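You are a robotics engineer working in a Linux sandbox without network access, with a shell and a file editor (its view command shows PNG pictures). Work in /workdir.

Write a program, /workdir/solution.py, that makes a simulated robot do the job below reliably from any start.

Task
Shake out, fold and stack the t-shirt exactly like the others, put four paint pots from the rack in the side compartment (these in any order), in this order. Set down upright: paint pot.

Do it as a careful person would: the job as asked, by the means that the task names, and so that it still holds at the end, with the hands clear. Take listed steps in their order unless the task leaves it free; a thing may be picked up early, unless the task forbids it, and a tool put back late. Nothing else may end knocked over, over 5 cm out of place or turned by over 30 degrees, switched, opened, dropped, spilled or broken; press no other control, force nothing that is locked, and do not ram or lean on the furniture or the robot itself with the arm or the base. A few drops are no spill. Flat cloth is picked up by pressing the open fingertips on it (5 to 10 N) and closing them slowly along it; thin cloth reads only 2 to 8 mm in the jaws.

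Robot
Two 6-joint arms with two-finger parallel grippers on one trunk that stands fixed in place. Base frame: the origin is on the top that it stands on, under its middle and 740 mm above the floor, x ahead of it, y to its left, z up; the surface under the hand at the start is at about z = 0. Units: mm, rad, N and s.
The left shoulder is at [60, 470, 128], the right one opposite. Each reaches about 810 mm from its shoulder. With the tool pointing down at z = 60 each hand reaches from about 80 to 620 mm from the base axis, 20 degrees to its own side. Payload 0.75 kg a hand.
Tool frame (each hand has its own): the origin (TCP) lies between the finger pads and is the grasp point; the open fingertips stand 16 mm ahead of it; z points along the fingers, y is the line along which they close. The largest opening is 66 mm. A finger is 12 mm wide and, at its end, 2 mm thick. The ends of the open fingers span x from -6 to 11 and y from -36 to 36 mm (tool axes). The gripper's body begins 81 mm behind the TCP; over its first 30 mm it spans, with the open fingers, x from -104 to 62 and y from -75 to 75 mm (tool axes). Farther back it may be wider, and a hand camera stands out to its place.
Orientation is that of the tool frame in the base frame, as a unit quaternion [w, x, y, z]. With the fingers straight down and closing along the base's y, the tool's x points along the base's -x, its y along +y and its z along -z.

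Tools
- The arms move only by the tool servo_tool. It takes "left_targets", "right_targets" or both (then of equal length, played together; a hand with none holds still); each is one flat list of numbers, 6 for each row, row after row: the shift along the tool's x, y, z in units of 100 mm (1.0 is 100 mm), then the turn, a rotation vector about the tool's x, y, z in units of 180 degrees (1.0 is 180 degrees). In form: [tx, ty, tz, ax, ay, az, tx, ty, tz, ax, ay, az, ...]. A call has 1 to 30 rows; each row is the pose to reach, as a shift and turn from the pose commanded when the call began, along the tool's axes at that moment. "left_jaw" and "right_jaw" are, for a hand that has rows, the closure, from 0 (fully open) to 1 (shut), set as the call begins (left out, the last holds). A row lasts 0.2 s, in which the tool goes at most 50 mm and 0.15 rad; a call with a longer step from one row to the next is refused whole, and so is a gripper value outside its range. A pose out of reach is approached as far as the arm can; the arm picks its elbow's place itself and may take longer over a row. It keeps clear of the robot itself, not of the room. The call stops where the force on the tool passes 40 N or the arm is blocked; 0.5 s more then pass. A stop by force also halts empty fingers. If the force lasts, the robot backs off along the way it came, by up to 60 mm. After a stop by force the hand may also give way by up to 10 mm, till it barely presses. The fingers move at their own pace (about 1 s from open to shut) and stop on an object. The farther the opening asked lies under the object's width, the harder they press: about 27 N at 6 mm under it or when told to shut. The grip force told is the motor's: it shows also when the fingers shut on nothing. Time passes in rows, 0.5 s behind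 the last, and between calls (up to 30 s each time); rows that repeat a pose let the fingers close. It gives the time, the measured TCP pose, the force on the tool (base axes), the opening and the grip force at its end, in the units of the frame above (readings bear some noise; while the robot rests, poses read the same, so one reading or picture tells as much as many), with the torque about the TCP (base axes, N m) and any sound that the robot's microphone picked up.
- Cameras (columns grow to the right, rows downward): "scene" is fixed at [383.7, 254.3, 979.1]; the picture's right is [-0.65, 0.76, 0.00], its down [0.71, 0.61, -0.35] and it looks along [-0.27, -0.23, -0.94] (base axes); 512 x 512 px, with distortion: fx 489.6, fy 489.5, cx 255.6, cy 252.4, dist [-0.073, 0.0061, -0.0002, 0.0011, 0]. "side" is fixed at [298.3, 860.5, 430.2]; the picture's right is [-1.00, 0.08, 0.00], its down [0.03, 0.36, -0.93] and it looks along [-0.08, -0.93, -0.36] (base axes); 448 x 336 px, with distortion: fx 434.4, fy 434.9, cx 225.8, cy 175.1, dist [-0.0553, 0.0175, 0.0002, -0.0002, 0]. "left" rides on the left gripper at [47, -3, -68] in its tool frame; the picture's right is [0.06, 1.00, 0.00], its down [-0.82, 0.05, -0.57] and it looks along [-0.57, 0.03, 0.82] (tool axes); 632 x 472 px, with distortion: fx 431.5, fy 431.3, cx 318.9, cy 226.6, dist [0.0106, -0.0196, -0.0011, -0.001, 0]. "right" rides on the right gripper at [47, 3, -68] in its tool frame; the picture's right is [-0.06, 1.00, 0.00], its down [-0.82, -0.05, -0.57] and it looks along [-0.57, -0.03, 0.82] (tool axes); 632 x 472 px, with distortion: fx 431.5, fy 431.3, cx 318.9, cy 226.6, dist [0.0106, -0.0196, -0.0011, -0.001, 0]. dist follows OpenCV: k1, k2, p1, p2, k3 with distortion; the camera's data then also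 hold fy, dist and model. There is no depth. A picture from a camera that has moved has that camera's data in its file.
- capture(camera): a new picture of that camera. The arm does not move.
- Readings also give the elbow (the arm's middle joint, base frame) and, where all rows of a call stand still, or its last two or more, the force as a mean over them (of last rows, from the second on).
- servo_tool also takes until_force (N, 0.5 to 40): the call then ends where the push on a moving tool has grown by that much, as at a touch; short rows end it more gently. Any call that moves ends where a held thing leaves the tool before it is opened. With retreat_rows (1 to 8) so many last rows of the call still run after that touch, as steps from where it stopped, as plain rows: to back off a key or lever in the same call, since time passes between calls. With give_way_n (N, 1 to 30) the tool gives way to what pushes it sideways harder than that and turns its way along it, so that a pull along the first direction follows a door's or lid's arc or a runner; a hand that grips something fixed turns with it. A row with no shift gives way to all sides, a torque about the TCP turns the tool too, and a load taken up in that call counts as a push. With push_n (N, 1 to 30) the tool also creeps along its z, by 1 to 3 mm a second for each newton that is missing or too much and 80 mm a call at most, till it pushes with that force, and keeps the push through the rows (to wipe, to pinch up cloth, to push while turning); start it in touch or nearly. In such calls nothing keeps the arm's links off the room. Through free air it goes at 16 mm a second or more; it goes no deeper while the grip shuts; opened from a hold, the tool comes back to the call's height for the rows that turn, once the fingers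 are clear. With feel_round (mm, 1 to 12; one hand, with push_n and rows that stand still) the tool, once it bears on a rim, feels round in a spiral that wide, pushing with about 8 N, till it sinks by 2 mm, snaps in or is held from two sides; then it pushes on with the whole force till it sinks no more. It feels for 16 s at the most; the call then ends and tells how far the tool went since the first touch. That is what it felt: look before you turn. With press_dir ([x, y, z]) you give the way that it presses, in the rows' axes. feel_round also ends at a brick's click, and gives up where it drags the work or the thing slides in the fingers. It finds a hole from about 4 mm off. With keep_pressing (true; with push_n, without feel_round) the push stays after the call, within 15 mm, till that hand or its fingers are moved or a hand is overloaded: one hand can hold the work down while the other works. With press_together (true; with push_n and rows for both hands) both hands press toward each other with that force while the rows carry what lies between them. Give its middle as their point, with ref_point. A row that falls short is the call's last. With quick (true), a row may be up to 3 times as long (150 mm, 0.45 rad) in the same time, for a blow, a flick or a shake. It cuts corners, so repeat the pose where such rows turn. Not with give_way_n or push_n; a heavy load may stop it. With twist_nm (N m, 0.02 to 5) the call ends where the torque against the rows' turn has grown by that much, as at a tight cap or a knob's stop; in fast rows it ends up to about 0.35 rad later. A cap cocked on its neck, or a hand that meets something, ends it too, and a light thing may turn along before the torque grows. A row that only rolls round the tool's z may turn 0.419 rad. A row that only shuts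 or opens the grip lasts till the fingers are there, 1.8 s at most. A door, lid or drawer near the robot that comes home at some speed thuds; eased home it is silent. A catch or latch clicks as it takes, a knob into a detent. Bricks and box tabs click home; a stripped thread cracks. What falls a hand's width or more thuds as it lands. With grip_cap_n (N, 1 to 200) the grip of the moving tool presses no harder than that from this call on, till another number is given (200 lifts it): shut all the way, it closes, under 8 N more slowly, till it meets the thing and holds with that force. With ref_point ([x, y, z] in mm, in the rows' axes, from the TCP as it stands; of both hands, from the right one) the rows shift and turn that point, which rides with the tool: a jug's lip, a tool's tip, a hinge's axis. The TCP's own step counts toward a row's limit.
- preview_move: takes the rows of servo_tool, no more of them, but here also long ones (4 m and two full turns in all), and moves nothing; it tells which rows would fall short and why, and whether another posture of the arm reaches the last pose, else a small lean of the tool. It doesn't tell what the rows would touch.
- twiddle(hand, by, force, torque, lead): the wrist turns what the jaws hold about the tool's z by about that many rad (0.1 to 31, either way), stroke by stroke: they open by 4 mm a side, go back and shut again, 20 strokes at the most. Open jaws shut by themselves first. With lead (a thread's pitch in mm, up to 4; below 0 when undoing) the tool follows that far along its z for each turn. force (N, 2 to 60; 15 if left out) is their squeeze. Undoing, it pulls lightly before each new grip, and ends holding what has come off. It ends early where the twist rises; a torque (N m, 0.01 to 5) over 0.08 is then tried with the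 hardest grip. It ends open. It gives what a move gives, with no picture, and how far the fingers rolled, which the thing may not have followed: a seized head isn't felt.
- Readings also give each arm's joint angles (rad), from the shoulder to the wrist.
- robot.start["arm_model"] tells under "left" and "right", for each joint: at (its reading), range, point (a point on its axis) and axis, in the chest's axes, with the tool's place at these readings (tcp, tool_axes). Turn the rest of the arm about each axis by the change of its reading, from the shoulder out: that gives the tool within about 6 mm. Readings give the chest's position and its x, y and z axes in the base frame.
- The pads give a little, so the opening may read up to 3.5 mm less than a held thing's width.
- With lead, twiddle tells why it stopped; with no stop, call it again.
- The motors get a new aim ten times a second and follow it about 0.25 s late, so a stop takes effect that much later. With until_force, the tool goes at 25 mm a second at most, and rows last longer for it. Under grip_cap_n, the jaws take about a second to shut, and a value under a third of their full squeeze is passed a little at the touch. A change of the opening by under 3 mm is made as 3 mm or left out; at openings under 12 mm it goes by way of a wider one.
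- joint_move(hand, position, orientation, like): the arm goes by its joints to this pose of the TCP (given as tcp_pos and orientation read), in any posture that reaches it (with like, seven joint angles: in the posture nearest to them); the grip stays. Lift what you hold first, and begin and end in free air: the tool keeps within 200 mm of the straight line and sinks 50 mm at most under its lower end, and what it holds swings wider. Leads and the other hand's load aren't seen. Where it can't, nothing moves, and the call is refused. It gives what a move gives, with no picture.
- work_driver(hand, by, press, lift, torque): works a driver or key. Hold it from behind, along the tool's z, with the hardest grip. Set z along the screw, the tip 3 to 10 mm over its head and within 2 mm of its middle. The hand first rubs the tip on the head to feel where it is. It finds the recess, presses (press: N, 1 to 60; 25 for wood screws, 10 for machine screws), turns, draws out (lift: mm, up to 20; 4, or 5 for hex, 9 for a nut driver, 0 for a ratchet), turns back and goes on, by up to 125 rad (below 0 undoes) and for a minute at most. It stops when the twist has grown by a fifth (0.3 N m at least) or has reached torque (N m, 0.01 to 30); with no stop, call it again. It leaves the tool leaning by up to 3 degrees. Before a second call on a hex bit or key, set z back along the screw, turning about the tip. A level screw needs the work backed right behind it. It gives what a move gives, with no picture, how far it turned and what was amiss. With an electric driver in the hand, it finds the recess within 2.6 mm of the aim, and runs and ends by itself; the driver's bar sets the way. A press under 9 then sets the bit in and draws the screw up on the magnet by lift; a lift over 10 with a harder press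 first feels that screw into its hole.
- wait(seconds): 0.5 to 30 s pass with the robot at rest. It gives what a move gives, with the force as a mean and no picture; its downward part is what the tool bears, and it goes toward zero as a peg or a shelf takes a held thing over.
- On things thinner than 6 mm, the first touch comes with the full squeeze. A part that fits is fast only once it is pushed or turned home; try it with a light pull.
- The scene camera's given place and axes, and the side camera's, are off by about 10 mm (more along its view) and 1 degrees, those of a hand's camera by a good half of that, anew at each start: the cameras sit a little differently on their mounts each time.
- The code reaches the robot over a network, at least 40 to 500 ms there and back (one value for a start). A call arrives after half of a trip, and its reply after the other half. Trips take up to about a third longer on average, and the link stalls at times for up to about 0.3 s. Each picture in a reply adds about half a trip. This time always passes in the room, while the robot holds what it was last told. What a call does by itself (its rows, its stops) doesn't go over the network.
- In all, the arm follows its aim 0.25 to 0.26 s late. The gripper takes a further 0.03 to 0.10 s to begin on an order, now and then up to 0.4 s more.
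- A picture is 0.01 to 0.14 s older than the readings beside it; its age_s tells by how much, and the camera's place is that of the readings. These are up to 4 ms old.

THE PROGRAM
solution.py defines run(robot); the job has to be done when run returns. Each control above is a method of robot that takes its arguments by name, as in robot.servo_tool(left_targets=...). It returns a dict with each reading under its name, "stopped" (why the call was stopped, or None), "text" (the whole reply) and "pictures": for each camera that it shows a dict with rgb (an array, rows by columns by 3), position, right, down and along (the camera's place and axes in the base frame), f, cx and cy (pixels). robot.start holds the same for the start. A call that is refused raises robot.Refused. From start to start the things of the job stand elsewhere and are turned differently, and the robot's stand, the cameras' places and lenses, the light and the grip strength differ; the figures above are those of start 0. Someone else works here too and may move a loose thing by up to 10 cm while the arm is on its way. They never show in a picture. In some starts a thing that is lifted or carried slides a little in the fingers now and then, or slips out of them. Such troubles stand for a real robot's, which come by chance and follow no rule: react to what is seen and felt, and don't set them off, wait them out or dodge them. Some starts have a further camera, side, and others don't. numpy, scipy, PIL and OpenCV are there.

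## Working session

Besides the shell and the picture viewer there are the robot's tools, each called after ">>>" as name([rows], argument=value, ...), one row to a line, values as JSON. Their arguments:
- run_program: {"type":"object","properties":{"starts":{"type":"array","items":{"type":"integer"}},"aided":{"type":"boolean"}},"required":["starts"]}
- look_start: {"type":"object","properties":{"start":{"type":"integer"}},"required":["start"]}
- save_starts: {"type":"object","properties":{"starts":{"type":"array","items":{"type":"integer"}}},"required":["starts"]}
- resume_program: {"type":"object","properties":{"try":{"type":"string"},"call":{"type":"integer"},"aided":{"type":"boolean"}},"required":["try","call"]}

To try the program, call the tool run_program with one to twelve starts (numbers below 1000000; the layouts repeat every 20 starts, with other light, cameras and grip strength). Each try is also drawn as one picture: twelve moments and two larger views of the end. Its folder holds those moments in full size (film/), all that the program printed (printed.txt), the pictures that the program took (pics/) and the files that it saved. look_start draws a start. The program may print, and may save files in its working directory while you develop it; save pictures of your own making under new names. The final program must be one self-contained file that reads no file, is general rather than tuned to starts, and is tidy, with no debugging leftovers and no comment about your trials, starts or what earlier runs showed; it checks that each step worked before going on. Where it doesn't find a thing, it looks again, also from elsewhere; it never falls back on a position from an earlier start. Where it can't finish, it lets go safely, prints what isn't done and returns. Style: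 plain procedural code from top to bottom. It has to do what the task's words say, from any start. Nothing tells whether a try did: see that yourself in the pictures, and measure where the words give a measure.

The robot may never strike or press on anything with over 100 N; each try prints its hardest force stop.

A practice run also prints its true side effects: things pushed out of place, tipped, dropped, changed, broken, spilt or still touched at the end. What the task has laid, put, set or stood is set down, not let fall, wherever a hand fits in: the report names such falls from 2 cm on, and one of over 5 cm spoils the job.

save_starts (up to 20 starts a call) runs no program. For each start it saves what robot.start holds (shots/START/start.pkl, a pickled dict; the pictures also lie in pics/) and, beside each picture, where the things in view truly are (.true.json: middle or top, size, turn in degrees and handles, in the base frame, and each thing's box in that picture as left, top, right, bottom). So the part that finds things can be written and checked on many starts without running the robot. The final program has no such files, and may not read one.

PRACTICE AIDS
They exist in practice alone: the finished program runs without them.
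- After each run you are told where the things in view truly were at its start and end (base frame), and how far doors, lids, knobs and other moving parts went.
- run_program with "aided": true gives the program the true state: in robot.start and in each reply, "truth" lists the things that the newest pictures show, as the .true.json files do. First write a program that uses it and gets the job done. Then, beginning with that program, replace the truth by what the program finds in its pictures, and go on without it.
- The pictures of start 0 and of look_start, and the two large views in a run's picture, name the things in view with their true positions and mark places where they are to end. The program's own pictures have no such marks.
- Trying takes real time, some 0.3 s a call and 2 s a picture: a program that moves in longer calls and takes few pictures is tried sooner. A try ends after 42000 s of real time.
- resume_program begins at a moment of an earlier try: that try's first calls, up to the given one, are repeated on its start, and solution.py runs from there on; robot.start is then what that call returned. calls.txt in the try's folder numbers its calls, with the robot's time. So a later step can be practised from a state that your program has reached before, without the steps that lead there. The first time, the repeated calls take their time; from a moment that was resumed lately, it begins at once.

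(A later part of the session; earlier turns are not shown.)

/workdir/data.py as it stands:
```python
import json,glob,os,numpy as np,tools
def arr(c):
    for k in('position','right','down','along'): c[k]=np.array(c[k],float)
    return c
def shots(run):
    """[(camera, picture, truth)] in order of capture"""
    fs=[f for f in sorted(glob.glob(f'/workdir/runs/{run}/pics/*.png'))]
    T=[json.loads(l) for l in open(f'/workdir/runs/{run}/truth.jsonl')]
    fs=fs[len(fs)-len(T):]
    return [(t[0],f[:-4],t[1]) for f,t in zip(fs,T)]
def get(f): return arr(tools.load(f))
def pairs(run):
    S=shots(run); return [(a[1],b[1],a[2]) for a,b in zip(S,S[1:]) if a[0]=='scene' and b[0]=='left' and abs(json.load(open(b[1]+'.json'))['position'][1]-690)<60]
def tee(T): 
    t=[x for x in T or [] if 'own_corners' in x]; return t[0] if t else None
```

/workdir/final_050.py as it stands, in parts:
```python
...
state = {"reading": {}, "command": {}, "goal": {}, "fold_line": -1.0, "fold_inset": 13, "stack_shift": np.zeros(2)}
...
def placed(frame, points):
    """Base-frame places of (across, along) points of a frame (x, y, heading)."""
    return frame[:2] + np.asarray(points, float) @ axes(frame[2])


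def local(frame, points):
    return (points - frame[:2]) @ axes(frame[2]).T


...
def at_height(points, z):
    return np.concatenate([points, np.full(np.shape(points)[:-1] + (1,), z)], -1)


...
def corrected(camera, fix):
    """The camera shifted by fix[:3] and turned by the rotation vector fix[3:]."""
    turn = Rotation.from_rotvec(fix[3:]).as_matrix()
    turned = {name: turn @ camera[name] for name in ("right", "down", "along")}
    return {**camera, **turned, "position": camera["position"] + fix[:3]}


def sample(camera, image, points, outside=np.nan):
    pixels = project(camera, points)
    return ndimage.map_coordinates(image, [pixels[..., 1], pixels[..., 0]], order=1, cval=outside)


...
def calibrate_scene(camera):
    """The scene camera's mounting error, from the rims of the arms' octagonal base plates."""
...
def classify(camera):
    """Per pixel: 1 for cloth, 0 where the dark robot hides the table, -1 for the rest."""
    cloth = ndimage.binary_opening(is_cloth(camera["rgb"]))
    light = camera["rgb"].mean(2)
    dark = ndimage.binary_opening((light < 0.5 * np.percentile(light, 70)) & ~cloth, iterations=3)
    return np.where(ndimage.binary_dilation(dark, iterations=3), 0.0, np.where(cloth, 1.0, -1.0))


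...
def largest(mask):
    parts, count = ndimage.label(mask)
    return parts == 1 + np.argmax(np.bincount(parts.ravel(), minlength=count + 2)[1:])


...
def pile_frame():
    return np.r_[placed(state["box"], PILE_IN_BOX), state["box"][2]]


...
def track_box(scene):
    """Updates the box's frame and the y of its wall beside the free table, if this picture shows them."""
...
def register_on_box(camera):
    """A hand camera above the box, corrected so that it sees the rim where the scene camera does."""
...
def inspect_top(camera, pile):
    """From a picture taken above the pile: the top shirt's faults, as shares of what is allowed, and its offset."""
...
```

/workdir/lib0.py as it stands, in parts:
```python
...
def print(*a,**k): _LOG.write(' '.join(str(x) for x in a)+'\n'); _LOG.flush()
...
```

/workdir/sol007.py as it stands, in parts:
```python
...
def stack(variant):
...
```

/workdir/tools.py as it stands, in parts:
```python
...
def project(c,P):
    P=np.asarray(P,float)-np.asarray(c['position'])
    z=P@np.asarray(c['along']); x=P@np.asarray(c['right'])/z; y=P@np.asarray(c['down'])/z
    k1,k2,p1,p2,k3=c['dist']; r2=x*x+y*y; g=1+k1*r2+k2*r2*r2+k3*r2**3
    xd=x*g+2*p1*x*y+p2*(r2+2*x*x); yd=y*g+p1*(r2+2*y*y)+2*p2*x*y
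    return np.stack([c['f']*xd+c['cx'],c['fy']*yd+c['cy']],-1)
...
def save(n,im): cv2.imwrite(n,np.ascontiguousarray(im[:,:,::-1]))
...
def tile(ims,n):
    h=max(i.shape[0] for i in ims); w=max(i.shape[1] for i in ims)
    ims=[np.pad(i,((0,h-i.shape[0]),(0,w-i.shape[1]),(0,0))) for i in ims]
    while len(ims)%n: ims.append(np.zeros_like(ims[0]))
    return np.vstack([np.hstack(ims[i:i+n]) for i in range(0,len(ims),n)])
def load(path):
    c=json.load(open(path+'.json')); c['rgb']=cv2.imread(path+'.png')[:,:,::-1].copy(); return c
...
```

>>> run_program(starts=[112,113,114,115,116,117,118,119,120,124,125,129], aided=false)

```text
start 112: the program ran to its end; ended at 1006 s after 566 calls; force stops 0; side effects: none; picture: runs/050_start112/film.png
truly, at the start (base frame, mm): teal t-shirt middle [324.0, 346.0, 30.0], its own corners (two of the hem, then the upper outer ends) [[386.0, 396.0, 2.0], [307.0, 371.0, 5.0], [262.0, 406.0, 1.0], [428.0, 338.0, 1.0]], the middle of its top edge [246.0, 281.0, 9.0], 17% lying open; paint pot middle [158.0, 5.0, 30.0], turned 91.0 degrees; side compartment top [362.0, -4.0, 4.0], turned 94.0 degrees; paint pot middle [160.0, -115.0, 30.0], turned 91.0 degrees; paint pot middle [160.0, -175.0, 30.0], turned 91.0 degrees; paint pot middle [159.0, -55.0, 30.0], turned 91.0 degrees; folded t-shirt middle [379.0, -175.0, 35.0], turned 95.0 degrees; gift box middle [371.0, -129.0, 15.0], turned 94.0 degrees; folded t-shirt middle [369.0, -181.0, 14.0], turned 94.0 degrees; rack middle [159.0, -85.0, 5.0], turned 91.0 degrees
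truly, at the end (base frame, mm): teal t-shirt middle [372.0, -177.0, 55.0], its own corners (two of the hem, then the upper outer ends) [[250.0, -199.0, 46.0], [242.0, -100.0, 46.0], [382.0, -209.0, 55.0], [342.0, -132.0, 46.0]], the middle of its top edge [261.0, -194.0, 55.0], 28% lying open; paint pot middle [386.0, 1.0, 28.0], turned 53.0 degrees; side compartment top [340.0, -8.0, 4.0], turned 97.0 degrees; paint pot middle [336.0, -7.0, 28.0], turned 54.0 degrees; paint pot middle [291.0, -14.0, 28.0], turned 12.0 degrees; paint pot middle [241.0, -19.0, 28.0], turned 10.0 degrees; folded t-shirt middle [366.0, -177.0, 35.0], turned 98.0 degrees; folded t-shirt middle [356.0, -186.0, 14.0], turned 97.0 degrees; gift box middle [356.0, -132.0, 15.0], turned 97.0 degrees; rack middle [157.0, -95.0, 5.0], turned 91.0 degrees
Trying again: the t-shirt does not lie neatly on the pile (sticks out)
The t-shirt is stacked and the four pots are in the side compartment.

start 113: the program ran to its end; ended at 1508 s after 795 calls; force stops 0; side effects: none; picture: runs/050_start113/film.png
truly, at the start (base frame, mm): teal t-shirt middle [325.0, 335.0, 30.0], its own corners (two of the hem, then the upper outer ends) [[362.0, 264.0, 2.0], [353.0, 346.0, 5.0], [396.0, 384.0, 1.0], [296.0, 235.0, 1.0]], the middle of its top edge [277.0, 424.0, 9.0], 18% lying open; paint pot middle [163.0, 6.0, 30.0], turned 85.0 degrees; side compartment top [365.0, 5.0, 4.0], turned 90.0 degrees; paint pot middle [149.0, -173.0, 30.0], turned 85.0 degrees; paint pot middle [154.0, -114.0, 30.0], turned 85.0 degrees; paint pot middle [159.0, -54.0, 30.0], turned 85.0 degrees; folded t-shirt middle [369.0, -167.0, 35.0], turned 91.0 degrees; gift box middle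 [365.0, -120.0, 15.0], turned 90.0 degrees; folded t-shirt middle [363.0, -169.0, 14.0], turned 89.0 degrees; rack middle [156.0, -84.0, 5.0], turned 85.0 degrees
truly, at the end (base frame, mm): teal t-shirt middle [385.0, -174.0, 55.0], its own corners (two of the hem, then the upper outer ends) [[272.0, -187.0, 47.0], [264.0, -120.0, 47.0], [368.0, -203.0, 52.0], [407.0, -153.0, 47.0]], the middle of its top edge [265.0, -171.0, 56.0], 29% lying open; paint pot middle [418.0, -1.0, 28.0], turned -8.0 degrees; side compartment top [370.0, -2.0, 4.0], turned 88.0 degrees; paint pot middle [369.0, -2.0, 28.0], turned -9.0 degrees; paint pot middle [316.0, 0.0, 28.0], turned -6.0 degrees; paint pot middle [269.0, -9.0, 28.0], turned -12.0 degrees; folded t-shirt middle [369.0, -174.0, 35.0], turned 89.0 degrees; folded t-shirt middle [363.0, -174.0, 14.0], turned 88.0 degrees; gift box middle [366.0, -127.0, 15.0], turned 88.0 degrees
Trying again: the t-shirt does not lie neatly on the pile (sticks out)
Trying again: the t-shirt does not lie neatly on the pile (sticks out)
Trying again: the fingers missed a layer
Trying again: a pose was out of reach
The t-shirt is stacked and the four pots are in the side compartment.

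start 114: the program ran to its end; ended at 496 s after 275 calls; force stops 0; side effects: none; picture: runs/050_start114/film.png
truly, at the start (base frame, mm): teal t-shirt middle [315.0, 345.0, 30.0], its own corners (two of the hem, then the upper outer ends) [[278.0, 416.0, 2.0], [287.0, 333.0, 5.0], [244.0, 296.0, 1.0], [344.0, 445.0, 1.0]], the middle of its top edge [364.0, 256.0, 9.0], 17% lying open; paint pot middle [151.0, -190.0, 30.0], turned 92.0 degrees; side compartment top [385.0, -10.0, 4.0], turned 83.0 degrees; paint pot middle [144.0, -10.0, 30.0], turned 92.0 degrees; paint pot middle [149.0, -130.0, 30.0], turned 92.0 degrees; paint pot middle [146.0, -70.0, 30.0], turned 92.0 degrees; folded t-shirt middle [369.0, -182.0, 35.0], turned 84.0 degrees; gift box middle [371.0, -135.0, 15.0], turned 83.0 degrees; folded t-shirt middle [363.0, -178.0, 14.0], turned 83.0 degrees; rack middle [148.0, -100.0, 5.0], turned 92.0 degrees
truly, at the end (base frame, mm): teal t-shirt middle [375.0, -186.0, 55.0], its own corners (two of the hem, then the upper outer ends) [[266.0, -186.0, 47.0], [257.0, -94.0, 43.0], [373.0, -218.0, 54.0], [360.0, -147.0, 47.0]], the middle of its top edge [260.0, -165.0, 54.0], 29% lying open; paint pot middle [435.0, -13.0, 28.0], turned -1.0 degrees; side compartment top [386.0, -10.0, 4.0], turned 83.0 degrees; paint pot middle [380.0, -11.0, 28.0], turned -3.0 degrees; paint pot middle [333.0, -3.0, 28.0], turned -3.0 degrees; paint pot middle [282.0, 2.0, 28.0], turned -2.0 degrees; folded t-shirt middle [370.0, -181.0, 35.0], turned 84.0 degrees; folded t-shirt middle [364.0, -177.0, 14.0], turned 83.0 degrees; gift box middle [371.0, -135.0, 15.0], turned 83.0 degrees; rack middle [148.0, -110.0,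 5.0], turned 92.0 degrees
The t-shirt is stacked and the four pots are in the side compartment.

start 115: the program ran to its end; ended at 441 s after 226 calls; force stops 0; side effects: none; picture: runs/050_start115/film.png
truly, at the start (base frame, mm): teal t-shirt middle [327.0, 339.0, 30.0], its own corners (two of the hem, then the upper outer ends) [[396.0, 297.0, 2.0], [345.0, 363.0, 5.0], [361.0, 418.0, 1.0], [355.0, 238.0, 1.0]], the middle of its top edge [239.0, 389.0, 9.0], 17% lying open; paint pot middle [143.0, -188.0, 30.0], turned 84.0 degrees; side compartment top [367.0, -26.0, 4.0], turned 90.0 degrees; paint pot middle [156.0, -69.0, 30.0], turned 84.0 degrees; paint pot middle [163.0, -9.0, 30.0], turned 84.0 degrees; paint pot middle [150.0, -129.0, 30.0], turned 84.0 degrees; folded t-shirt middle [371.0, -198.0, 35.0], turned 91.0 degrees; gift box middle [368.0, -151.0, 15.0], turned 90.0 degrees; folded t-shirt middle [365.0, -200.0, 14.0], turned 90.0 degrees; rack middle [153.0, -99.0, 5.0], turned 84.0 degrees
truly, at the end (base frame, mm): teal t-shirt middle [379.0, -199.0, 55.0], its own corners (two of the hem, then the upper outer ends) [[254.0, -229.0, 46.0], [257.0, -141.0, 55.0], [394.0, -207.0, 50.0], [378.0, -160.0, 47.0]], the middle of its top edge [260.0, -204.0, 54.0], 29% lying open; paint pot middle [413.0, -24.0, 28.0], turned -6.0 degrees; side compartment top [367.0, -25.0, 4.0], turned 90.0 degrees; paint pot middle [363.0, -26.0, 28.0], turned -6.0 degrees; paint pot middle [310.0, -25.0, 28.0], turned -5.0 degrees; paint pot middle [262.0, -26.0, 28.0], turned -6.0 degrees; folded t-shirt middle [372.0, -197.0, 35.0], turned 91.0 degrees; folded t-shirt middle [366.0, -199.0, 14.0], turned 90.0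 degrees; gift box middle [368.0, -151.0, 15.0], turned 90.0 degrees; rack middle [151.0, -110.0, 5.0], turned 84.0 degrees
The t-shirt is stacked and the four pots are in the side compartment.

start 116: the program ran to its end; ended at 755 s after 402 calls; force stops 0; side effects: none; picture: runs/050_start116/film.png
truly, at the start (base frame, mm): teal t-shirt middle [326.0, 343.0, 30.0], its own corners (two of the hem, then the upper outer ends) [[404.0, 361.0, 2.0], [322.0, 374.0, 5.0], [296.0, 425.0, 1.0], [416.0, 291.0, 1.0]], the middle of its top edge [228.0, 319.0, 9.0], 18% lying open; paint pot middle [164.0, -191.0, 30.0], turned 92.0 degrees; side compartment top [363.0, 3.0, 4.0], turned 94.0 degrees; paint pot middle [158.0, -11.0, 30.0], turned 92.0 degrees; paint pot middle [160.0, -71.0, 30.0], turned 92.0 degrees; paint pot middle [162.0, -131.0, 30.0], turned 92.0 degrees; folded t-shirt middle [378.0, -168.0, 35.0], turned 94.0 degrees; gift box middle [371.0, -122.0, 15.0], turned 94.0 degrees; folded t-shirt middle [368.0, -173.0, 14.0], turned 93.0 degrees; rack middle [161.0, -101.0, 5.0], turned 92.0 degrees
truly, at the end (base frame, mm): teal t-shirt middle [385.0, -168.0, 55.0], its own corners (two of the hem, then the upper outer ends) [[288.0, -186.0, 47.0], [258.0, -100.0, 46.0], [372.0, -205.0, 55.0], [377.0, -140.0, 47.0]], the middle of its top edge [262.0, -173.0, 56.0], 29% lying open; paint pot middle [404.0, 10.0, 28.0], turned 7.0 degrees; side compartment top [356.0, 3.0, 4.0], turned 95.0 degrees; paint pot middle [353.0, 4.0, 28.0], turned 10.0 degrees; paint pot middle [302.0, -2.0, 28.0], turned 7.0 degrees; paint pot middle [254.0, -6.0, 28.0], turned 7.0 degrees; folded t-shirt middle [375.0, -167.0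, 35.0], turned 95.0 degrees; folded t-shirt middle [365.0, -174.0, 14.0], turned 94.0 degrees; gift box middle [367.0, -121.0, 15.0], turned 95.0 degrees; rack middle [155.0, -112.0, 5.0], turned 91.0 degrees
Trying again: the t-shirt does not lie neatly on the pile (sticks out)
The t-shirt is stacked and the four pots are in the side compartment.

start 117: the program ran to its end; ended at 423 s after 229 calls; force stops 0; side effects: none; picture: runs/050_start117/film.png
truly, at the start (base frame, mm): teal t-shirt middle [322.0, 346.0, 30.0], its own corners (two of the hem, then the upper outer ends) [[371.0, 410.0, 2.0], [300.0, 367.0, 5.0], [248.0, 390.0, 1.0], [426.0, 363.0, 1.0]], the middle of its top edge [262.0, 265.0, 9.0], 18% lying open; paint pot middle [155.0, -50.0, 30.0], turned 90.0 degrees; side compartment top [355.0, 1.0, 4.0], turned 92.0 degrees; paint pot middle [155.0, -170.0, 30.0], turned 90.0 degrees; paint pot middle [155.0, 10.0, 30.0], turned 90.0 degrees; paint pot middle [155.0, -110.0, 30.0], turned 90.0 degrees; folded t-shirt middle [364.0, -171.0, 35.0], turned 92.0 degrees; gift box middle [359.0, -125.0, 15.0], turned 92.0 degrees; folded t-shirt middle [356.0, -175.0, 14.0], turned 91.0 degrees; rack middle [155.0, -80.0, 5.0], turned 90.0 degrees
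truly, at the end (base frame, mm): teal t-shirt middle [364.0, -173.0, 56.0], its own corners (two of the hem, then the upper outer ends) [[259.0, -177.0, 47.0], [245.0, -87.0, 40.0], [369.0, -204.0, 54.0], [350.0, -136.0, 48.0]], the middle of its top edge [246.0, -165.0, 55.0], 28% lying open; paint pot middle [407.0, 4.0, 28.0], turned 2.0 degrees; side compartment top [353.0, -3.0, 4.0], turned 92.0 degrees; paint pot middle [351.0, -2.0, 28.0], turned -3.0 degrees; paint pot middle [303.0, -2.0, 28.0], turned -4.0 degrees; paint pot middle [253.0, -3.0, 28.0], turned -7.0 degrees; folded t-shirt middle [362.0, -175.0, 35.0], turned 92.0 degrees; folded t-shirt middle [354.0, -178.0, 14.0], turned 91.0 degrees; gift box middle [357.0, -128.0, 15.0], turned 92.0 degrees
The t-shirt is stacked and the four pots are in the side compartment.

start 118: the program ran to its end; ended at 901 s after 505 calls; force stops 0; side effects: none; picture: runs/050_start118/film.png
truly, at the start (base frame, mm): teal t-shirt middle [313.0, 339.0, 30.0], its own corners (two of the hem, then the upper outer ends) [[235.0, 356.0, 2.0], [304.0, 310.0, 5.0], [306.0, 253.0, 1.0], [254.0, 425.0, 1.0]], the middle of its top edge [413.0, 319.0, 9.0], 18% lying open; paint pot middle [139.0, -170.0, 30.0], turned 87.0 degrees; side compartment top [366.0, -2.0, 4.0], turned 89.0 degrees; paint pot middle [145.0, -50.0, 30.0], turned 87.0 degrees; paint pot middle [148.0, 10.0, 30.0], turned 87.0 degrees; paint pot middle [142.0, -110.0, 30.0], turned 87.0 degrees; folded t-shirt middle [366.0, -174.0, 35.0], turned 89.0 degrees; gift box middle [363.0, -127.0, 15.0], turned 89.0 degrees; folded t-shirt middle [360.0, -174.0, 14.0], turned 88.0 degrees; rack middle [144.0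, -80.0, 5.0], turned 87.0 degrees
truly, at the end (base frame, mm): teal t-shirt middle [368.0, -171.0, 57.0], its own corners (two of the hem, then the upper outer ends) [[263.0, -179.0, 47.0], [246.0, -111.0, 44.0], [357.0, -188.0, 59.0], [383.0, -134.0, 46.0]], the middle of its top edge [249.0, -172.0, 57.0], 28% lying open; paint pot middle [406.0, -5.0, 28.0], turned -8.0 degrees; side compartment top [366.0, -1.0, 4.0], turned 89.0 degrees; paint pot middle [355.0, -2.0, 28.0], turned -8.0 degrees; paint pot middle [302.0, -2.0, 28.0], turned -9.0 degrees; paint pot middle [252.0, 1.0, 28.0], turned -10.0 degrees; folded t-shirt middle [366.0, -173.0, 35.0], turned 89.0 degrees; folded t-shirt middle [360.0, -174.0, 14.0], turned 88.0 degrees; gift box middle [363.0, -126.0, 15.0], turned 89.0 degrees
Trying again: the t-shirt does not lie neatly on the pile (sticks out)
The t-shirt is stacked and the four pots are in the side compartment.

start 119: the program ran to its end; ended at 1110 s after 601 calls; force stops 0; side effects: none; picture: runs/050_start119/film.png
truly, at the start (base frame, mm): teal t-shirt middle [323.0, 334.0, 30.0], its own corners (two of the hem, then the upper outer ends) [[336.0, 255.0, 2.0], [354.0, 336.0, 5.0], [406.0, 358.0, 1.0], [264.0, 247.0, 1.0]], the middle of its top edge [305.0, 434.0, 9.0], 18% lying open; paint pot middle [142.0, -129.0, 30.0], turned 88.0 degrees; side compartment top [351.0, -6.0, 4.0], turned 91.0 degrees; paint pot middle [144.0, -69.0, 30.0], turned 88.0 degrees; paint pot middle [147.0, -9.0, 30.0], turned 88.0 degrees; paint pot middle [140.0, -189.0, 30.0], turned 88.0 degrees; folded t-shirt middle [356.0, -178.0, 35.0], turned 91.0 degrees; gift box middle [352.0, -131.0, 15.0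], turned 91.0 degrees; folded t-shirt middle [350.0, -180.0, 14.0], turned 90.0 degrees; rack middle [143.0, -99.0, 5.0], turned 88.0 degrees
truly, at the end (base frame, mm): teal t-shirt middle [364.0, -179.0, 56.0], its own corners (two of the hem, then the upper outer ends) [[285.0, -177.0, 47.0], [252.0, -116.0, 47.0], [361.0, -197.0, 59.0], [353.0, -157.0, 47.0]], the middle of its top edge [238.0, -170.0, 50.0], 30% lying open; paint pot middle [399.0, -3.0, 28.0], turned -4.0 degrees; side compartment top [351.0, -5.0, 4.0], turned 91.0 degrees; paint pot middle [346.0, -4.0, 28.0], turned -1.0 degrees; paint pot middle [295.0, -5.0, 28.0], turned 0.0 degrees; paint pot middle [247.0, -4.0, 28.0], turned -3.0 degrees; folded t-shirt middle [357.0, -177.0, 35.0], turned 91.0 degrees; folded t-shirt middle [350.0, -180.0, 14.0], turned 90.0 degrees; gift box middle [352.0, -131.0, 15.0], turned 91.0 degrees; rack middle [142.0, -105.0, 5.0], turned 88.0 degrees
Trying again: the fingers missed a layer
The t-shirt is stacked and the four pots are in the side compartment.

start 120: the program ran to its end; ended at 752 s after 449 calls; force stops 0; side effects: none; picture: runs/050_start120/film.png
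truly, at the start (base frame, mm): teal t-shirt middle [325.0, 336.0, 30.0], its own corners (two of the hem, then the upper outer ends) [[371.0, 270.0, 2.0], [352.0, 351.0, 5.0], [390.0, 394.0, 1.0], [310.0, 232.0, 1.0]], the middle of its top edge [266.0, 418.0, 9.0], 18% lying open; paint pot middle [151.0, -168.0, 30.0], turned 85.0 degrees; side compartment top [376.0, -11.0, 4.0], turned 88.0 degrees; paint pot middle [166.0, 12.0, 30.0], turned 85.0 degrees; paint pot middle [161.0, -48.0, 30.0], turned 85.0 degrees; paint pot middle [156.0, -108.0, 30.0], turned 85.0 degrees; folded t-shirt middle [374.0, -183.0, 35.0], turned 89.0 degrees; gift box middle [372.0, -136.0, 15.0], turned 88.0 degrees; folded t-shirt middle [368.0, -183.0, 14.0], turned 87.0 degrees; rack middle [158.0, -78.0, 5.0], turned 85.0 degrees
truly, at the end (base frame, mm): teal t-shirt middle [385.0, -185.0, 56.0], its own corners (two of the hem, then the upper outer ends) [[274.0, -183.0, 50.0], [273.0, -92.0, 47.0], [369.0, -190.0, 59.0], [398.0, -180.0, 46.0]], the middle of its top edge [272.0, -186.0, 65.0], 30% lying open; paint pot middle [426.0, -15.0, 28.0], turned -6.0 degrees; side compartment top [377.0, -14.0, 4.0], turned 88.0 degrees; paint pot middle [376.0, -11.0, 28.0], turned -10.0 degrees; paint pot middle [329.0, -9.0, 28.0], turned -7.0 degrees; paint pot middle [275.0, -8.0, 28.0], turned -5.0 degrees; folded t-shirt middle [374.0, -186.0, 35.0], turned 88.0 degrees; folded t-shirt middle [367.0, -186.0, 14.0], turned 87.0 degrees; gift box middle [371.0, -139.0, 15.0], turned 88.0 degrees
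Trying again: the t-shirt does not lie neatly on the pile (sticks out)
The t-shirt is stacked and the four pots are in the side compartment.

start 124: the program ran to its end; ended at 1062 s after 586 calls; force stops 0; side effects: none; picture: runs/050_start124/film.png
truly, at the start (base frame, mm): teal t-shirt middle [325.0, 335.0, 30.0], its own corners (two of the hem, then the upper outer ends) [[365.0, 266.0, 2.0], [353.0, 348.0, 5.0], [394.0, 387.0, 1.0], [301.0, 234.0, 1.0]], the middle of its top edge [273.0, 422.0, 9.0], 17% lying open; paint pot middle [136.0, -56.0, 30.0], turned 92.0 degrees; side compartment top [358.0, -6.0, 4.0], turned 96.0 degrees; paint pot middle [138.0, -116.0, 30.0], turned 92.0 degrees; paint pot middle [134.0, 4.0, 30.0], turned 92.0 degrees; paint pot middle [140.0, -176.0, 30.0], turned 92.0 degrees; folded t-shirt middle [379.0, -177.0, 35.0], turned 96.0 degrees; gift box middle [370.0, -131.0, 15.0], turned 96.0 degrees; folded t-shirt middle [369.0, -184.0, 14.0], turned 95.0 degrees; rack middle [137.0, -86.0, 5.0], turned 92.0 degrees
truly, at the end (base frame, mm): teal t-shirt middle [382.0, -182.0, 56.0], its own corners (two of the hem, then the upper outer ends) [[279.0, -200.0, 47.0], [301.0, -105.0, 47.0], [389.0, -202.0, 53.0], [376.0, -149.0, 47.0]], the middle of its top edge [267.0, -194.0, 62.0], 29% lying open; paint pot middle [402.0, 1.0, 28.0], turned 7.0 degrees; side compartment top [352.0, -8.0, 4.0], turned 97.0 degrees; paint pot middle [351.0, -7.0, 28.0], turned 7.0 degrees; paint pot middle [301.0, -12.0, 28.0], turned 9.0 degrees; paint pot middle [252.0, -17.0, 28.0], turned 8.0 degrees; folded t-shirt middle [376.0, -178.0, 35.0], turned 97.0 degrees; folded t-shirt middle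 [366.0, -186.0, 14.0], turned 96.0 degrees; gift box middle [366.0, -132.0, 15.0], turned 97.0 degrees
Trying again: the fingers did not catch the cloth
Trying again: the t-shirt does not lie neatly on the pile (sticks out)
The t-shirt is stacked and the four pots are in the side compartment.

start 125: the program ran to its end; ended at 375 s after 231 calls; force stops 0; side effects: none; picture: runs/050_start125/film.png
truly, at the start (base frame, mm): teal t-shirt middle [324.0, 345.0, 30.0], its own corners (two of the hem, then the upper outer ends) [[391.0, 389.0, 2.0], [310.0, 372.0, 5.0], [269.0, 411.0, 1.0], [427.0, 327.0, 1.0]], the middle of its top edge [240.0, 288.0, 9.0], 17% lying open; paint pot middle [154.0, -123.0, 30.0], turned 96.0 degrees; side compartment top [365.0, 5.0, 4.0], turned 90.0 degrees; paint pot middle [159.0, -182.0, 30.0], turned 96.0 degrees; paint pot middle [148.0, -63.0, 30.0], turned 96.0 degrees; paint pot middle [142.0, -3.0, 30.0], turned 96.0 degrees; folded t-shirt middle [369.0, -167.0, 35.0], turned 91.0 degrees; gift box middle [365.0, -120.0, 15.0], turned 90.0 degrees; folded t-shirt middle [363.0, -169.0, 14.0], turned 89.0 degrees; rack middle [151.0, -93.0, 5.0], turned 96.0 degrees
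truly, at the end (base frame, mm): teal t-shirt middle [393.0, -176.0, 58.0], its own corners (two of the hem, then the upper outer ends) [[316.0, -164.0, 47.0], [309.0, -136.0, 52.0], [358.0, -196.0, 60.0], [400.0, -147.0, 47.0]], the middle of its top edge [264.0, -182.0, 50.0], 28% lying open; paint pot middle [414.0, 9.0, 28.0], turned 7.0 degrees; side compartment top [365.0, 5.0, 4.0], turned 90.0 degrees; paint pot middle [364.0, 5.0, 28.0], turned 6.0 degrees; paint pot middle [312.0, 7.0, 28.0], turned 7.0 degrees; paint pot middle [263.0, 6.0, 28.0], turned 6.0 degrees; folded t-shirt middle [369.0, -167.0, 35.0], turned 91.0 degrees; folded t-shirt middle [363.0, -169.0, 14.0], turned 89.0 degrees; gift box middle [365.0, -120.0, 15.0], turned 90.0 degrees; rack middle [149.0, -102.0, 5.0], turned 96.0 degrees
The t-shirt is stacked and the four pots are in the side compartment.

start 129: the program ran to its end; ended at 1645 s after 840 calls; force stops 0; side effects: none; picture: runs/050_start129/film.png
truly, at the start (base frame, mm): teal t-shirt middle [321.0, 333.0, 30.0], its own corners (two of the hem, then the upper outer ends) [[308.0, 254.0, 2.0], [351.0, 325.0, 5.0], [407.0, 330.0, 1.0], [238.0, 270.0, 1.0]], the middle of its top edge [336.0, 433.0, 9.0], 17% lying open; paint pot middle [154.0, -110.0, 30.0], turned 91.0 degrees; side compartment top [355.0, 2.0, 4.0], turned 91.0 degrees; paint pot middle [155.0, -170.0, 30.0], turned 91.0 degrees; paint pot middle [153.0, 10.0, 30.0], turned 91.0 degrees; paint pot middle [153.0, -50.0, 30.0], turned 91.0 degrees; folded t-shirt middle [363.0, -169.0, 35.0], turned 92.0 degrees; gift box middle [358.0, -123.0, 15.0], turned 91.0 degrees; folded t-shirt middle [356.0, -173.0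, 14.0], turned 91.0 degrees; rack middle [154.0, -80.0, 5.0], turned 91.0 degrees
truly, at the end (base frame, mm): teal t-shirt middle [355.0, -161.0, 56.0], its own corners (two of the hem, then the upper outer ends) [[258.0, -180.0, 47.0], [227.0, -92.0, 48.0], [365.0, -196.0, 64.0], [334.0, -148.0, 48.0]], the middle of its top edge [241.0, -165.0, 53.0], 29% lying open; paint pot middle [356.0, 18.0, 28.0], turned 61.0 degrees; side compartment top [313.0, 12.0, 4.0], turned 99.0 degrees; paint pot middle [301.0, 8.0, 28.0], turned -29.0 degrees; paint pot middle [254.0, 0.0, 28.0], turned -30.0 degrees; paint pot middle [205.0, -6.0, 28.0], turned 62.0 degrees; folded t-shirt middle [344.0, -157.0, 35.0], turned 100.0 degrees; folded t-shirt middle [335.0, -166.0, 14.0], turned 98.0 degrees; gift box middle [333.0, -112.0, 15.0], turned 99.0 degrees
Trying again: the t-shirt does not lie neatly on the pile (creased)
The t-shirt is stacked and the four pots are in the side compartment.
```

```bash
cd /workdir && cat > t40.py <<'EOF'
import sys,glob,json,pickle,numpy as np,cv2,importlib.util
spec=importlib.util.spec_from_file_location('M','/workdir/final_050.py'); M=importlib.util.module_from_spec(spec); spec.loader.exec_module(M)
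from data import get
from tools import tile,save
Q=np.stack(np.meshgrid(np.arange(-160,160,.8),np.arange(-160,160,.8)),-1)
# true end box (x,y,turn), upper pile shirt (x,y,turn), neck, shirt middle
T={112:((356,-132,97),(366,-177,98),(261,-194),(372,-177)),113:((366,-127,88),(369,-174,89),(265,-171),(385,-174)),
114:((371,-135,83),(370,-181,84),(260,-165),(375,-186)),115:((368,-151,90),(372,-197,91),(260,-204),(379,-199)),
116:((367,-121,95),(375,-167,95),(262,-173),(385,-168)),117:((357,-128,92),(362,-175,92),(246,-165),(364,-173)),
118:((363,-126,89),(366,-173,89),(249,-172),(368,-171)),119:((352,-131,91),(357,-177,91),(238,-170),(364,-179)),
120:((371,-139,88),(374,-186,88),(272,-186),(385,-185)),124:((366,-132,97),(376,-178,97),(267,-194),(382,-182)),
125:((365,-120,90),(369,-167,91),(264,-182),(393,-176)),129:((333,-112,99),(344,-157,100),(241,-165),(355,-161))}
A=[];B=[];R=[]
for s,(box,pile,neck,mid) in T.items():
    F=sorted(glob.glob(f'runs/050_start{s}/pics/*.png'),key=lambda f:int(f.split('/')[-1].split('_')[0]))
    tops=[f[:-4] for f in F if 'right' in f and json.load(open(f[:-3]+'json'))['position'][2]>470 and '000_' not in f]
    M.state['box']=np.array([box[0],box[1],box[2]-90.])
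    P=M.pile_frame()
    for t in tops:
        cam=M.register_on_box(get(t)); faults,off=M.inspect_top(cam,P)
        edge=M.sample(cam,M.classify(cam),M.at_height(M.GRID,55.),outside=0.); o=M.local(P,M.GRID)[M.largest(M.ndimage.binary_opening(edge>.5,iterations=2))]
        im=np.dstack([M.sample(cam,cam['rgb'][...,k].astype(float),M.at_height(M.placed(P,Q),58.),outside=0) for k in range(3)]).astype(np.uint8).copy()
        cv2.rectangle(im,(200-134,200-152),(200+134,200+152),(255,0,0),1); cv2.putText(im,str(s),(2,16),0,.6,(255,0,0),2)
        last=t==tops[-1]; (A if last else R).append(im)
        p=np.array([pile[0],pile[1],pile[2]-90.])
        print(s,'final' if last else 'redone','beyond pile near/collar',np.int32(-o.min(0)-M.PILE_HALF),'far/fold',np.int32(o.max(0)-M.PILE_HALF),'size',np.int32(np.ptp(o,axis=0)),np.round(list(faults.values()),2),*(('true neck',np.int32(M.local(p,np.array(neck))),'mid',np.int32(M.local(p,np.array(mid)))) if last else ()))
    c=get([f[:-4] for f in F if 'scene' in f][-1]); u,v=M.project(c,np.r_[box[:2],30.]).astype(int)
    im=cv2.resize(np.pad(c['rgb'],((150,150),(150,150),(0,0)))[v+20:v+280,u+20:u+280],(400,400),interpolation=cv2.INTER_CUBIC); cv2.putText(im,str(s),(2,16),0,.6,(255,0,0),2); B.append(im)
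save('v/a.png',tile(A,4)); save('v/b.png',tile(B,4)); save('v/c.png',tile(R,4))
EOF
python t40.py
```

```text
112 redone beyond pile near/collar [7 4] far/fold [20 -9] size [242 239] [1.38 0.45 0.38 0.34 0.22 0.5 ]
112 final beyond pile near/collar [5 8] far/fold [ 1 -8] size [221 243] [0.57 0.37 0.29 0.11 0.3  0.29] true neck [   2 -106] mid [0 5]
113 redone beyond pile near/collar [-1  4] far/fold [17 -8] size [230 240] [1.2  0.19 0.33 0.01 0.44 0.35]
113 redone beyond pile near/collar [4 0] far/fold [14  5] size [233 248] [0.95 0.32 0.81 0.11 0.3  0.33]
113 final beyond pile near/collar [14 -3] far/fold [10  4] size [240 244] [0.96 0.71 0.18 0.31 0.1  0.29] true neck [  -1 -104] mid [ 0 15]
114 final beyond pile near/collar [0 8] far/fold [10 -5] size [225 246] [0.68 0.11 0.32 0.28 0.2  0.33] true neck [  -4 -111] mid [4 5]
115 final beyond pile near/collar [8 4] far/fold [ 8 -6] size [232 242] [0.57 0.5  0.85 0.16 0.1  0.32] true neck [   5 -112] mid [2 6]
116 redone beyond pile near/collar [10  3] far/fold [14 -7] size [239 239] [0.94 0.07 0.28 0.24 0.1  0.39]
116 final beyond pile near/collar [6 2] far/fold [6 4] size [227 250] [0.46 0.18 0.3  0.22 0.02 0.38] true neck [  -3 -113] mid [1 9]
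117 final beyond pile near/collar [12  5] far/fold [  5 -10] size [233 238] [0.86 0.06 0.21 0.32 0.12 0.4 ] true neck [ -14 -115] mid [-1  2]
118 redone beyond pile near/collar [9 0] far/fold [ 2 17] size [226 260] [1.17 0.55 0.41 0.53 0.05 0.37]
118 final beyond pile near/collar [7 7] far/fold [ 0 -2] size [222 248] [0.48 0.06 0.37 0.37 0.04 0.39] true neck [   1 -116] mid [-2  1]
119 final beyond pile near/collar [9 5] far/fold [16 -1] size [241 248] [1.09 0.06 0.08 0.06 0.07 0.34] true neck [  -9 -118] mid [2 6]
120 redone beyond pile near/collar [-4 15] far/fold [ 15 -10] size [226 249] [1.05 0.39 0.56 0.31 0.09 0.44]
120 final beyond pile near/collar [12  0] far/fold [5 1] size [232 246] [0.84 0.65 0.24 0.22 0.03 0.51] true neck [   3 -101] mid [-1 10]
124 redone beyond pile near/collar [-4  0] far/fold [17  9] size [227 254] [1.14 0.28 0.89 0.38 0.41 0.35]
124 final beyond pile near/collar [5 4] far/fold [11 -5] size [232 243] [0.79 0.31 0.28 0.01 0.09 0.38] true neck [   2 -110] mid [4 5]
125 final beyond pile near/collar [ 1 -1] far/fold [13 11] size [230 254] [0.9  0.45 0.57 0.36 0.21 0.38] true neck [  13 -105] mid [ 9 23]
129 redone beyond pile near/collar [  6 -22] far/fold [26 29] size [247 251] [1.96 1.95 0.65 0.02 2.89 3.87]
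129 final beyond pile near/collar [ 6 -3] far/fold [ 8 -1] size [229 239] [0.58 0.43 0.28 0.02 0.06 0.33] true neck [ -10 -102] mid [ 5 10]
```

View /workdir/v/a.png

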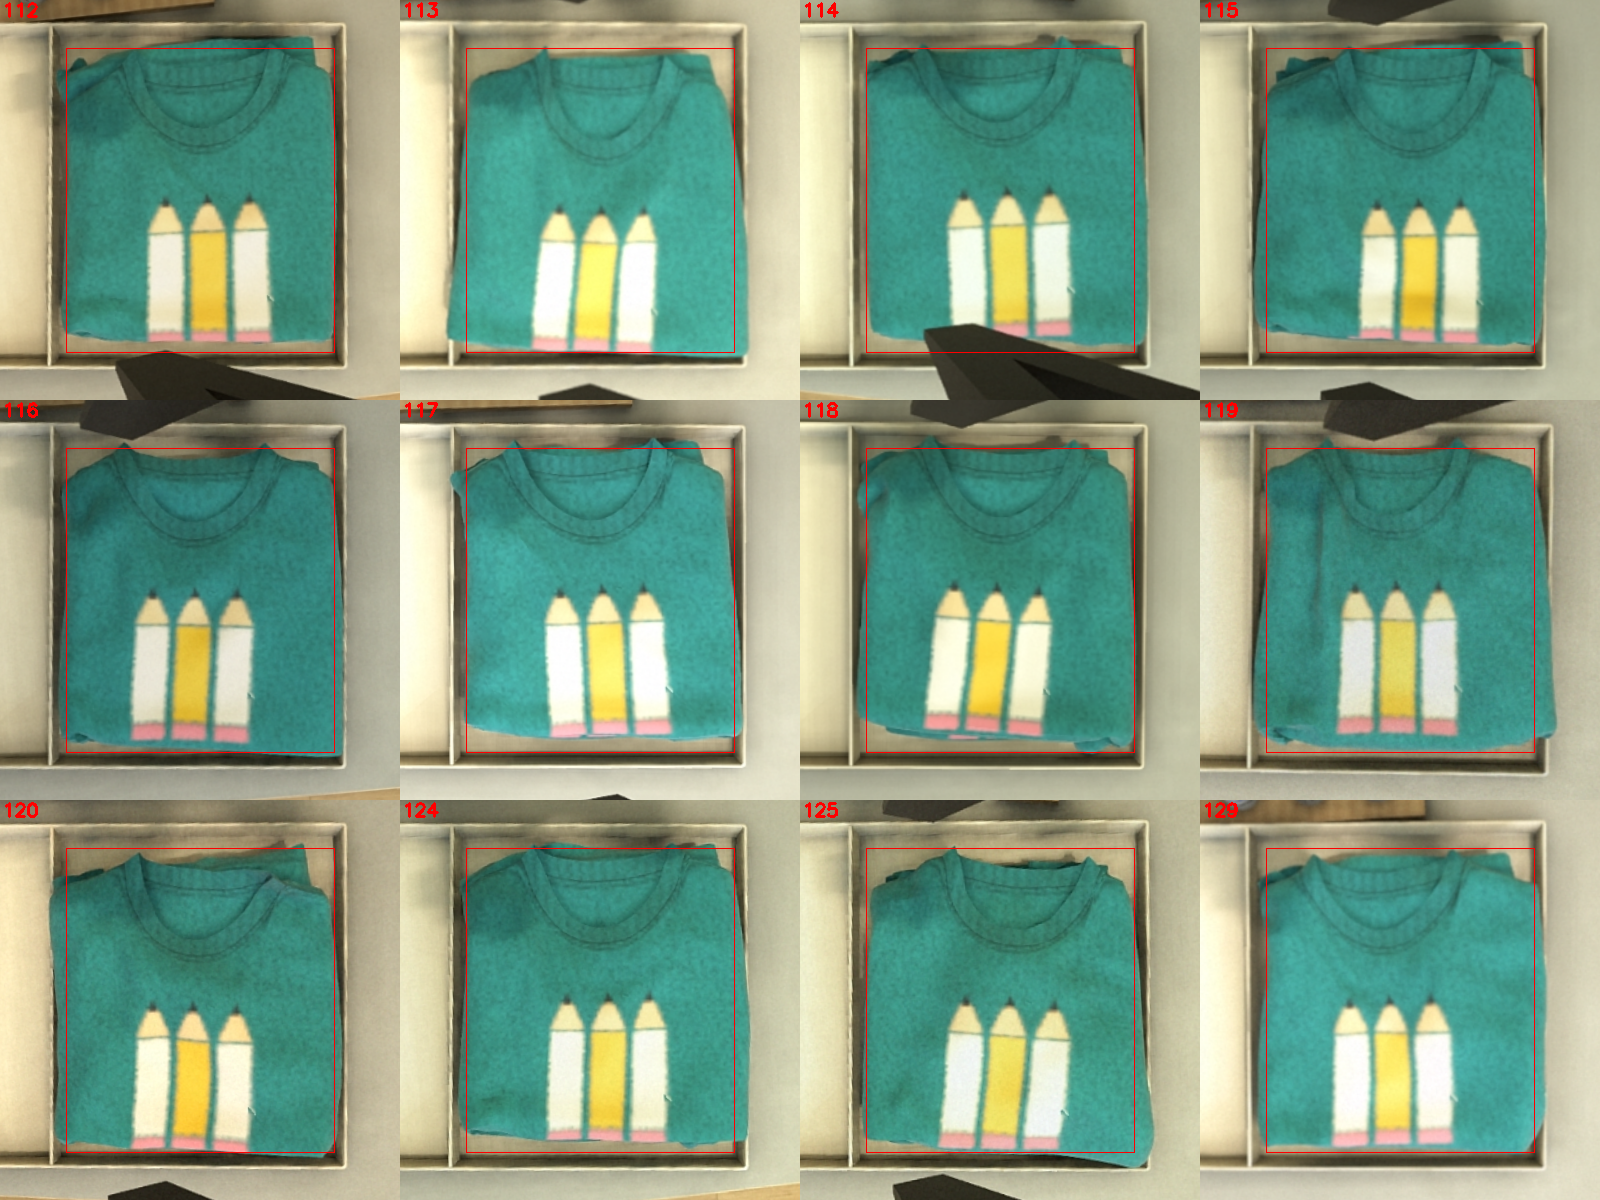

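View /workdir/v/b.png

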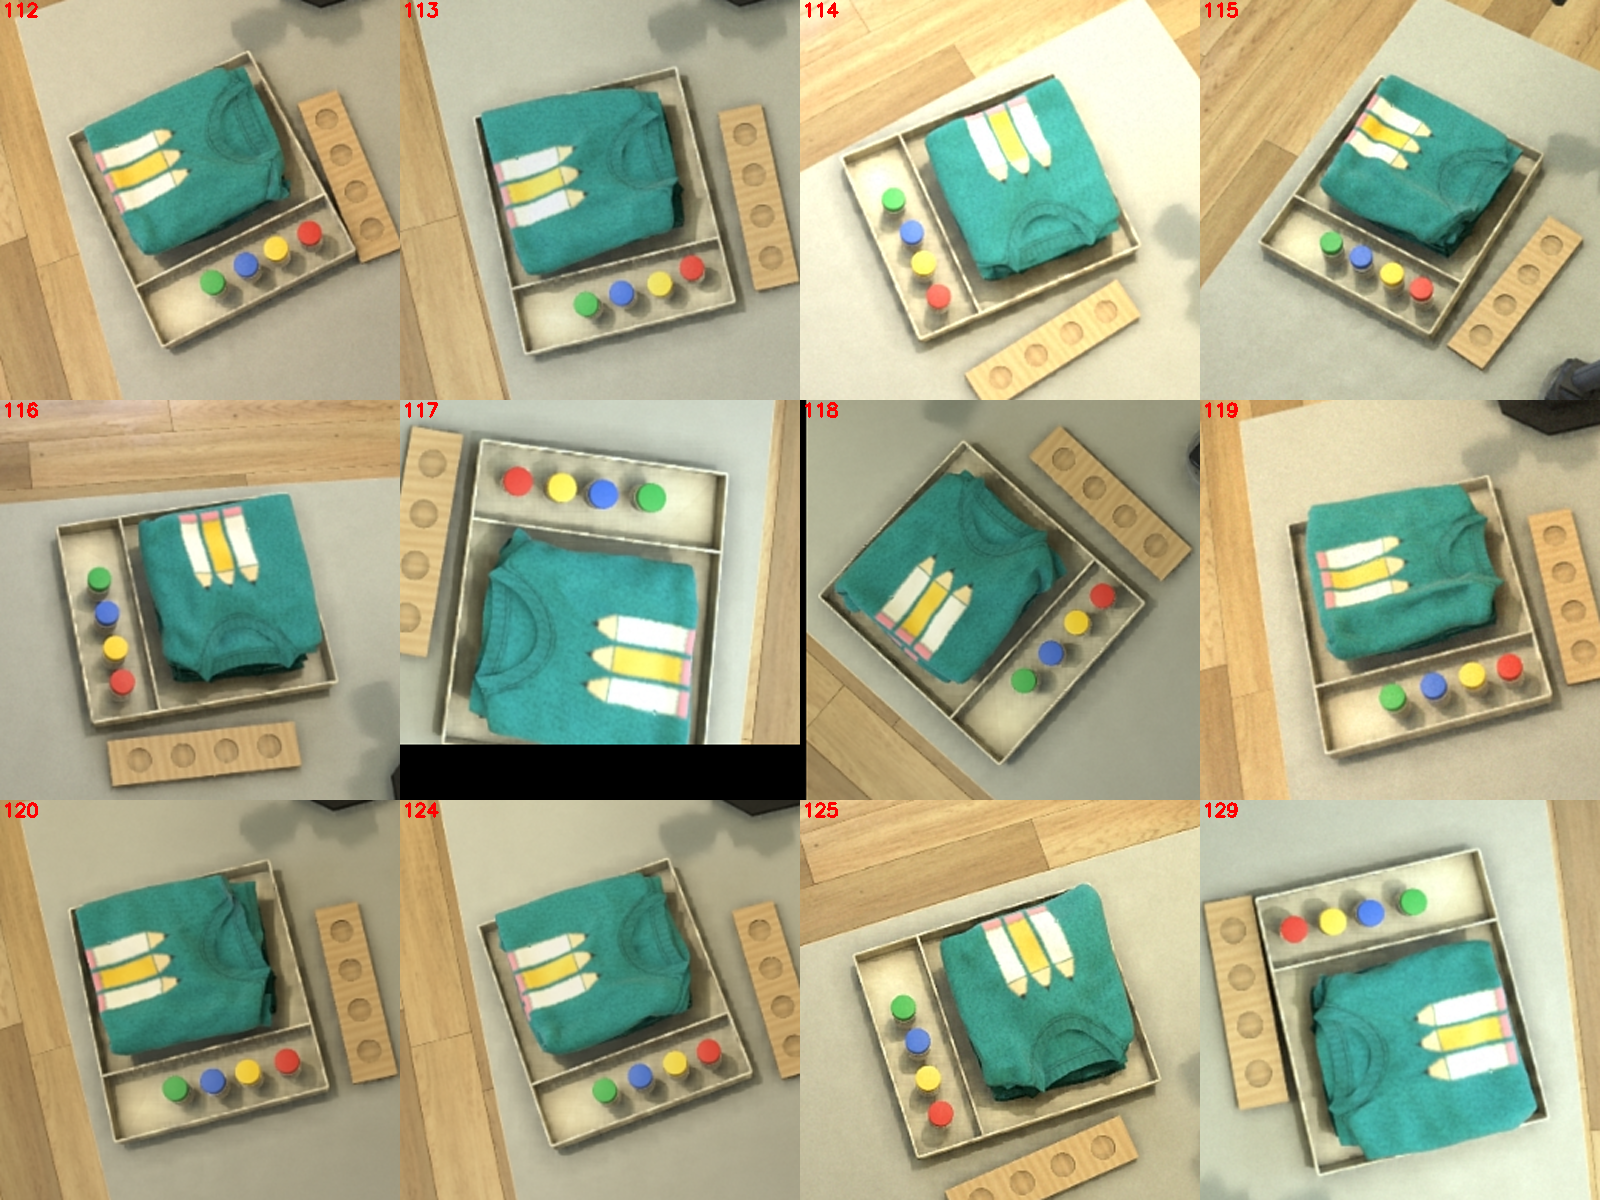

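```bash
cd /workdir
cat > t41.py <<'EOF'
import sys,glob,json,numpy as np,cv2,importlib.util
spec=importlib.util.spec_from_file_location('M','/workdir/final_050.py'); M=importlib.util.module_from_spec(spec); spec.loader.exec_module(M)
from data import get
from tools import tile,save
Q=np.stack(np.meshgrid(np.arange(620,-60,-1.8),np.arange(640,-100,-1.8),indexing='ij'),-1)
def top(c,t):
    im=np.dstack([M.sample(c,c['rgb'][...,k].astype(float),M.at_height(Q,4.),outside=0) for k in range(3)]).astype(np.uint8).copy(); cv2.putText(im,t,(2,370),0,.5,(255,0,0),2); return im
ims=[]
for s in sys.argv[2:]:
    F=[f[:-4] for f in sorted(glob.glob(f'runs/{sys.argv[1]}_start{s}/pics/*scene.png'),key=lambda f:int(f.split('/')[-1].split('_')[0]))][1:]
    fix=M.calibrate_scene(get(F[0])); M.state.pop('box',None); last=None
    for f in F:
        n=int(f.split('/')[-1].split('_')[0])
        if not glob.glob(f'runs/{sys.argv[1]}_start{s}/pics/{n+1:03d}_left.png'): continue
        c=M.corrected(get(f),fix); M.track_box(c); corner=M.placed(M.state['box'],[-171,146])
        if last is not None and np.linalg.norm(corner-last[0])>7:
            print(s,last[2],n,np.round(corner-last[0]),np.round(M.state['box'])); ims+=[top(last[1],f'{s} {last[2]}'),top(c,f'{n} {np.int32(corner-last[0])}')]
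        last=corner,c,n
save('v/a.png',tile(ims[:12],4))
EOF
python t41.py 050 129 112 113 116 124
```

```text
129 341 357 [-14.  11.] [ 351. -117.    4.]
129 487 506 [-8.  7.] [ 347. -112.    6.]
129 506 522 [-8.  4.] [ 342. -110.    7.]
129 522 541 [-16.   8.] [ 334. -107.    9.]
112 92 111 [-13.  12.] [ 367. -122.    7.]
112 365 389 [-9. -7.] [ 358. -132.    8.]
113 639 667 [ 5. -9.] [ 368. -129.   -1.]
116 60 80 [-9.  3.] [ 369. -121.    5.]
```

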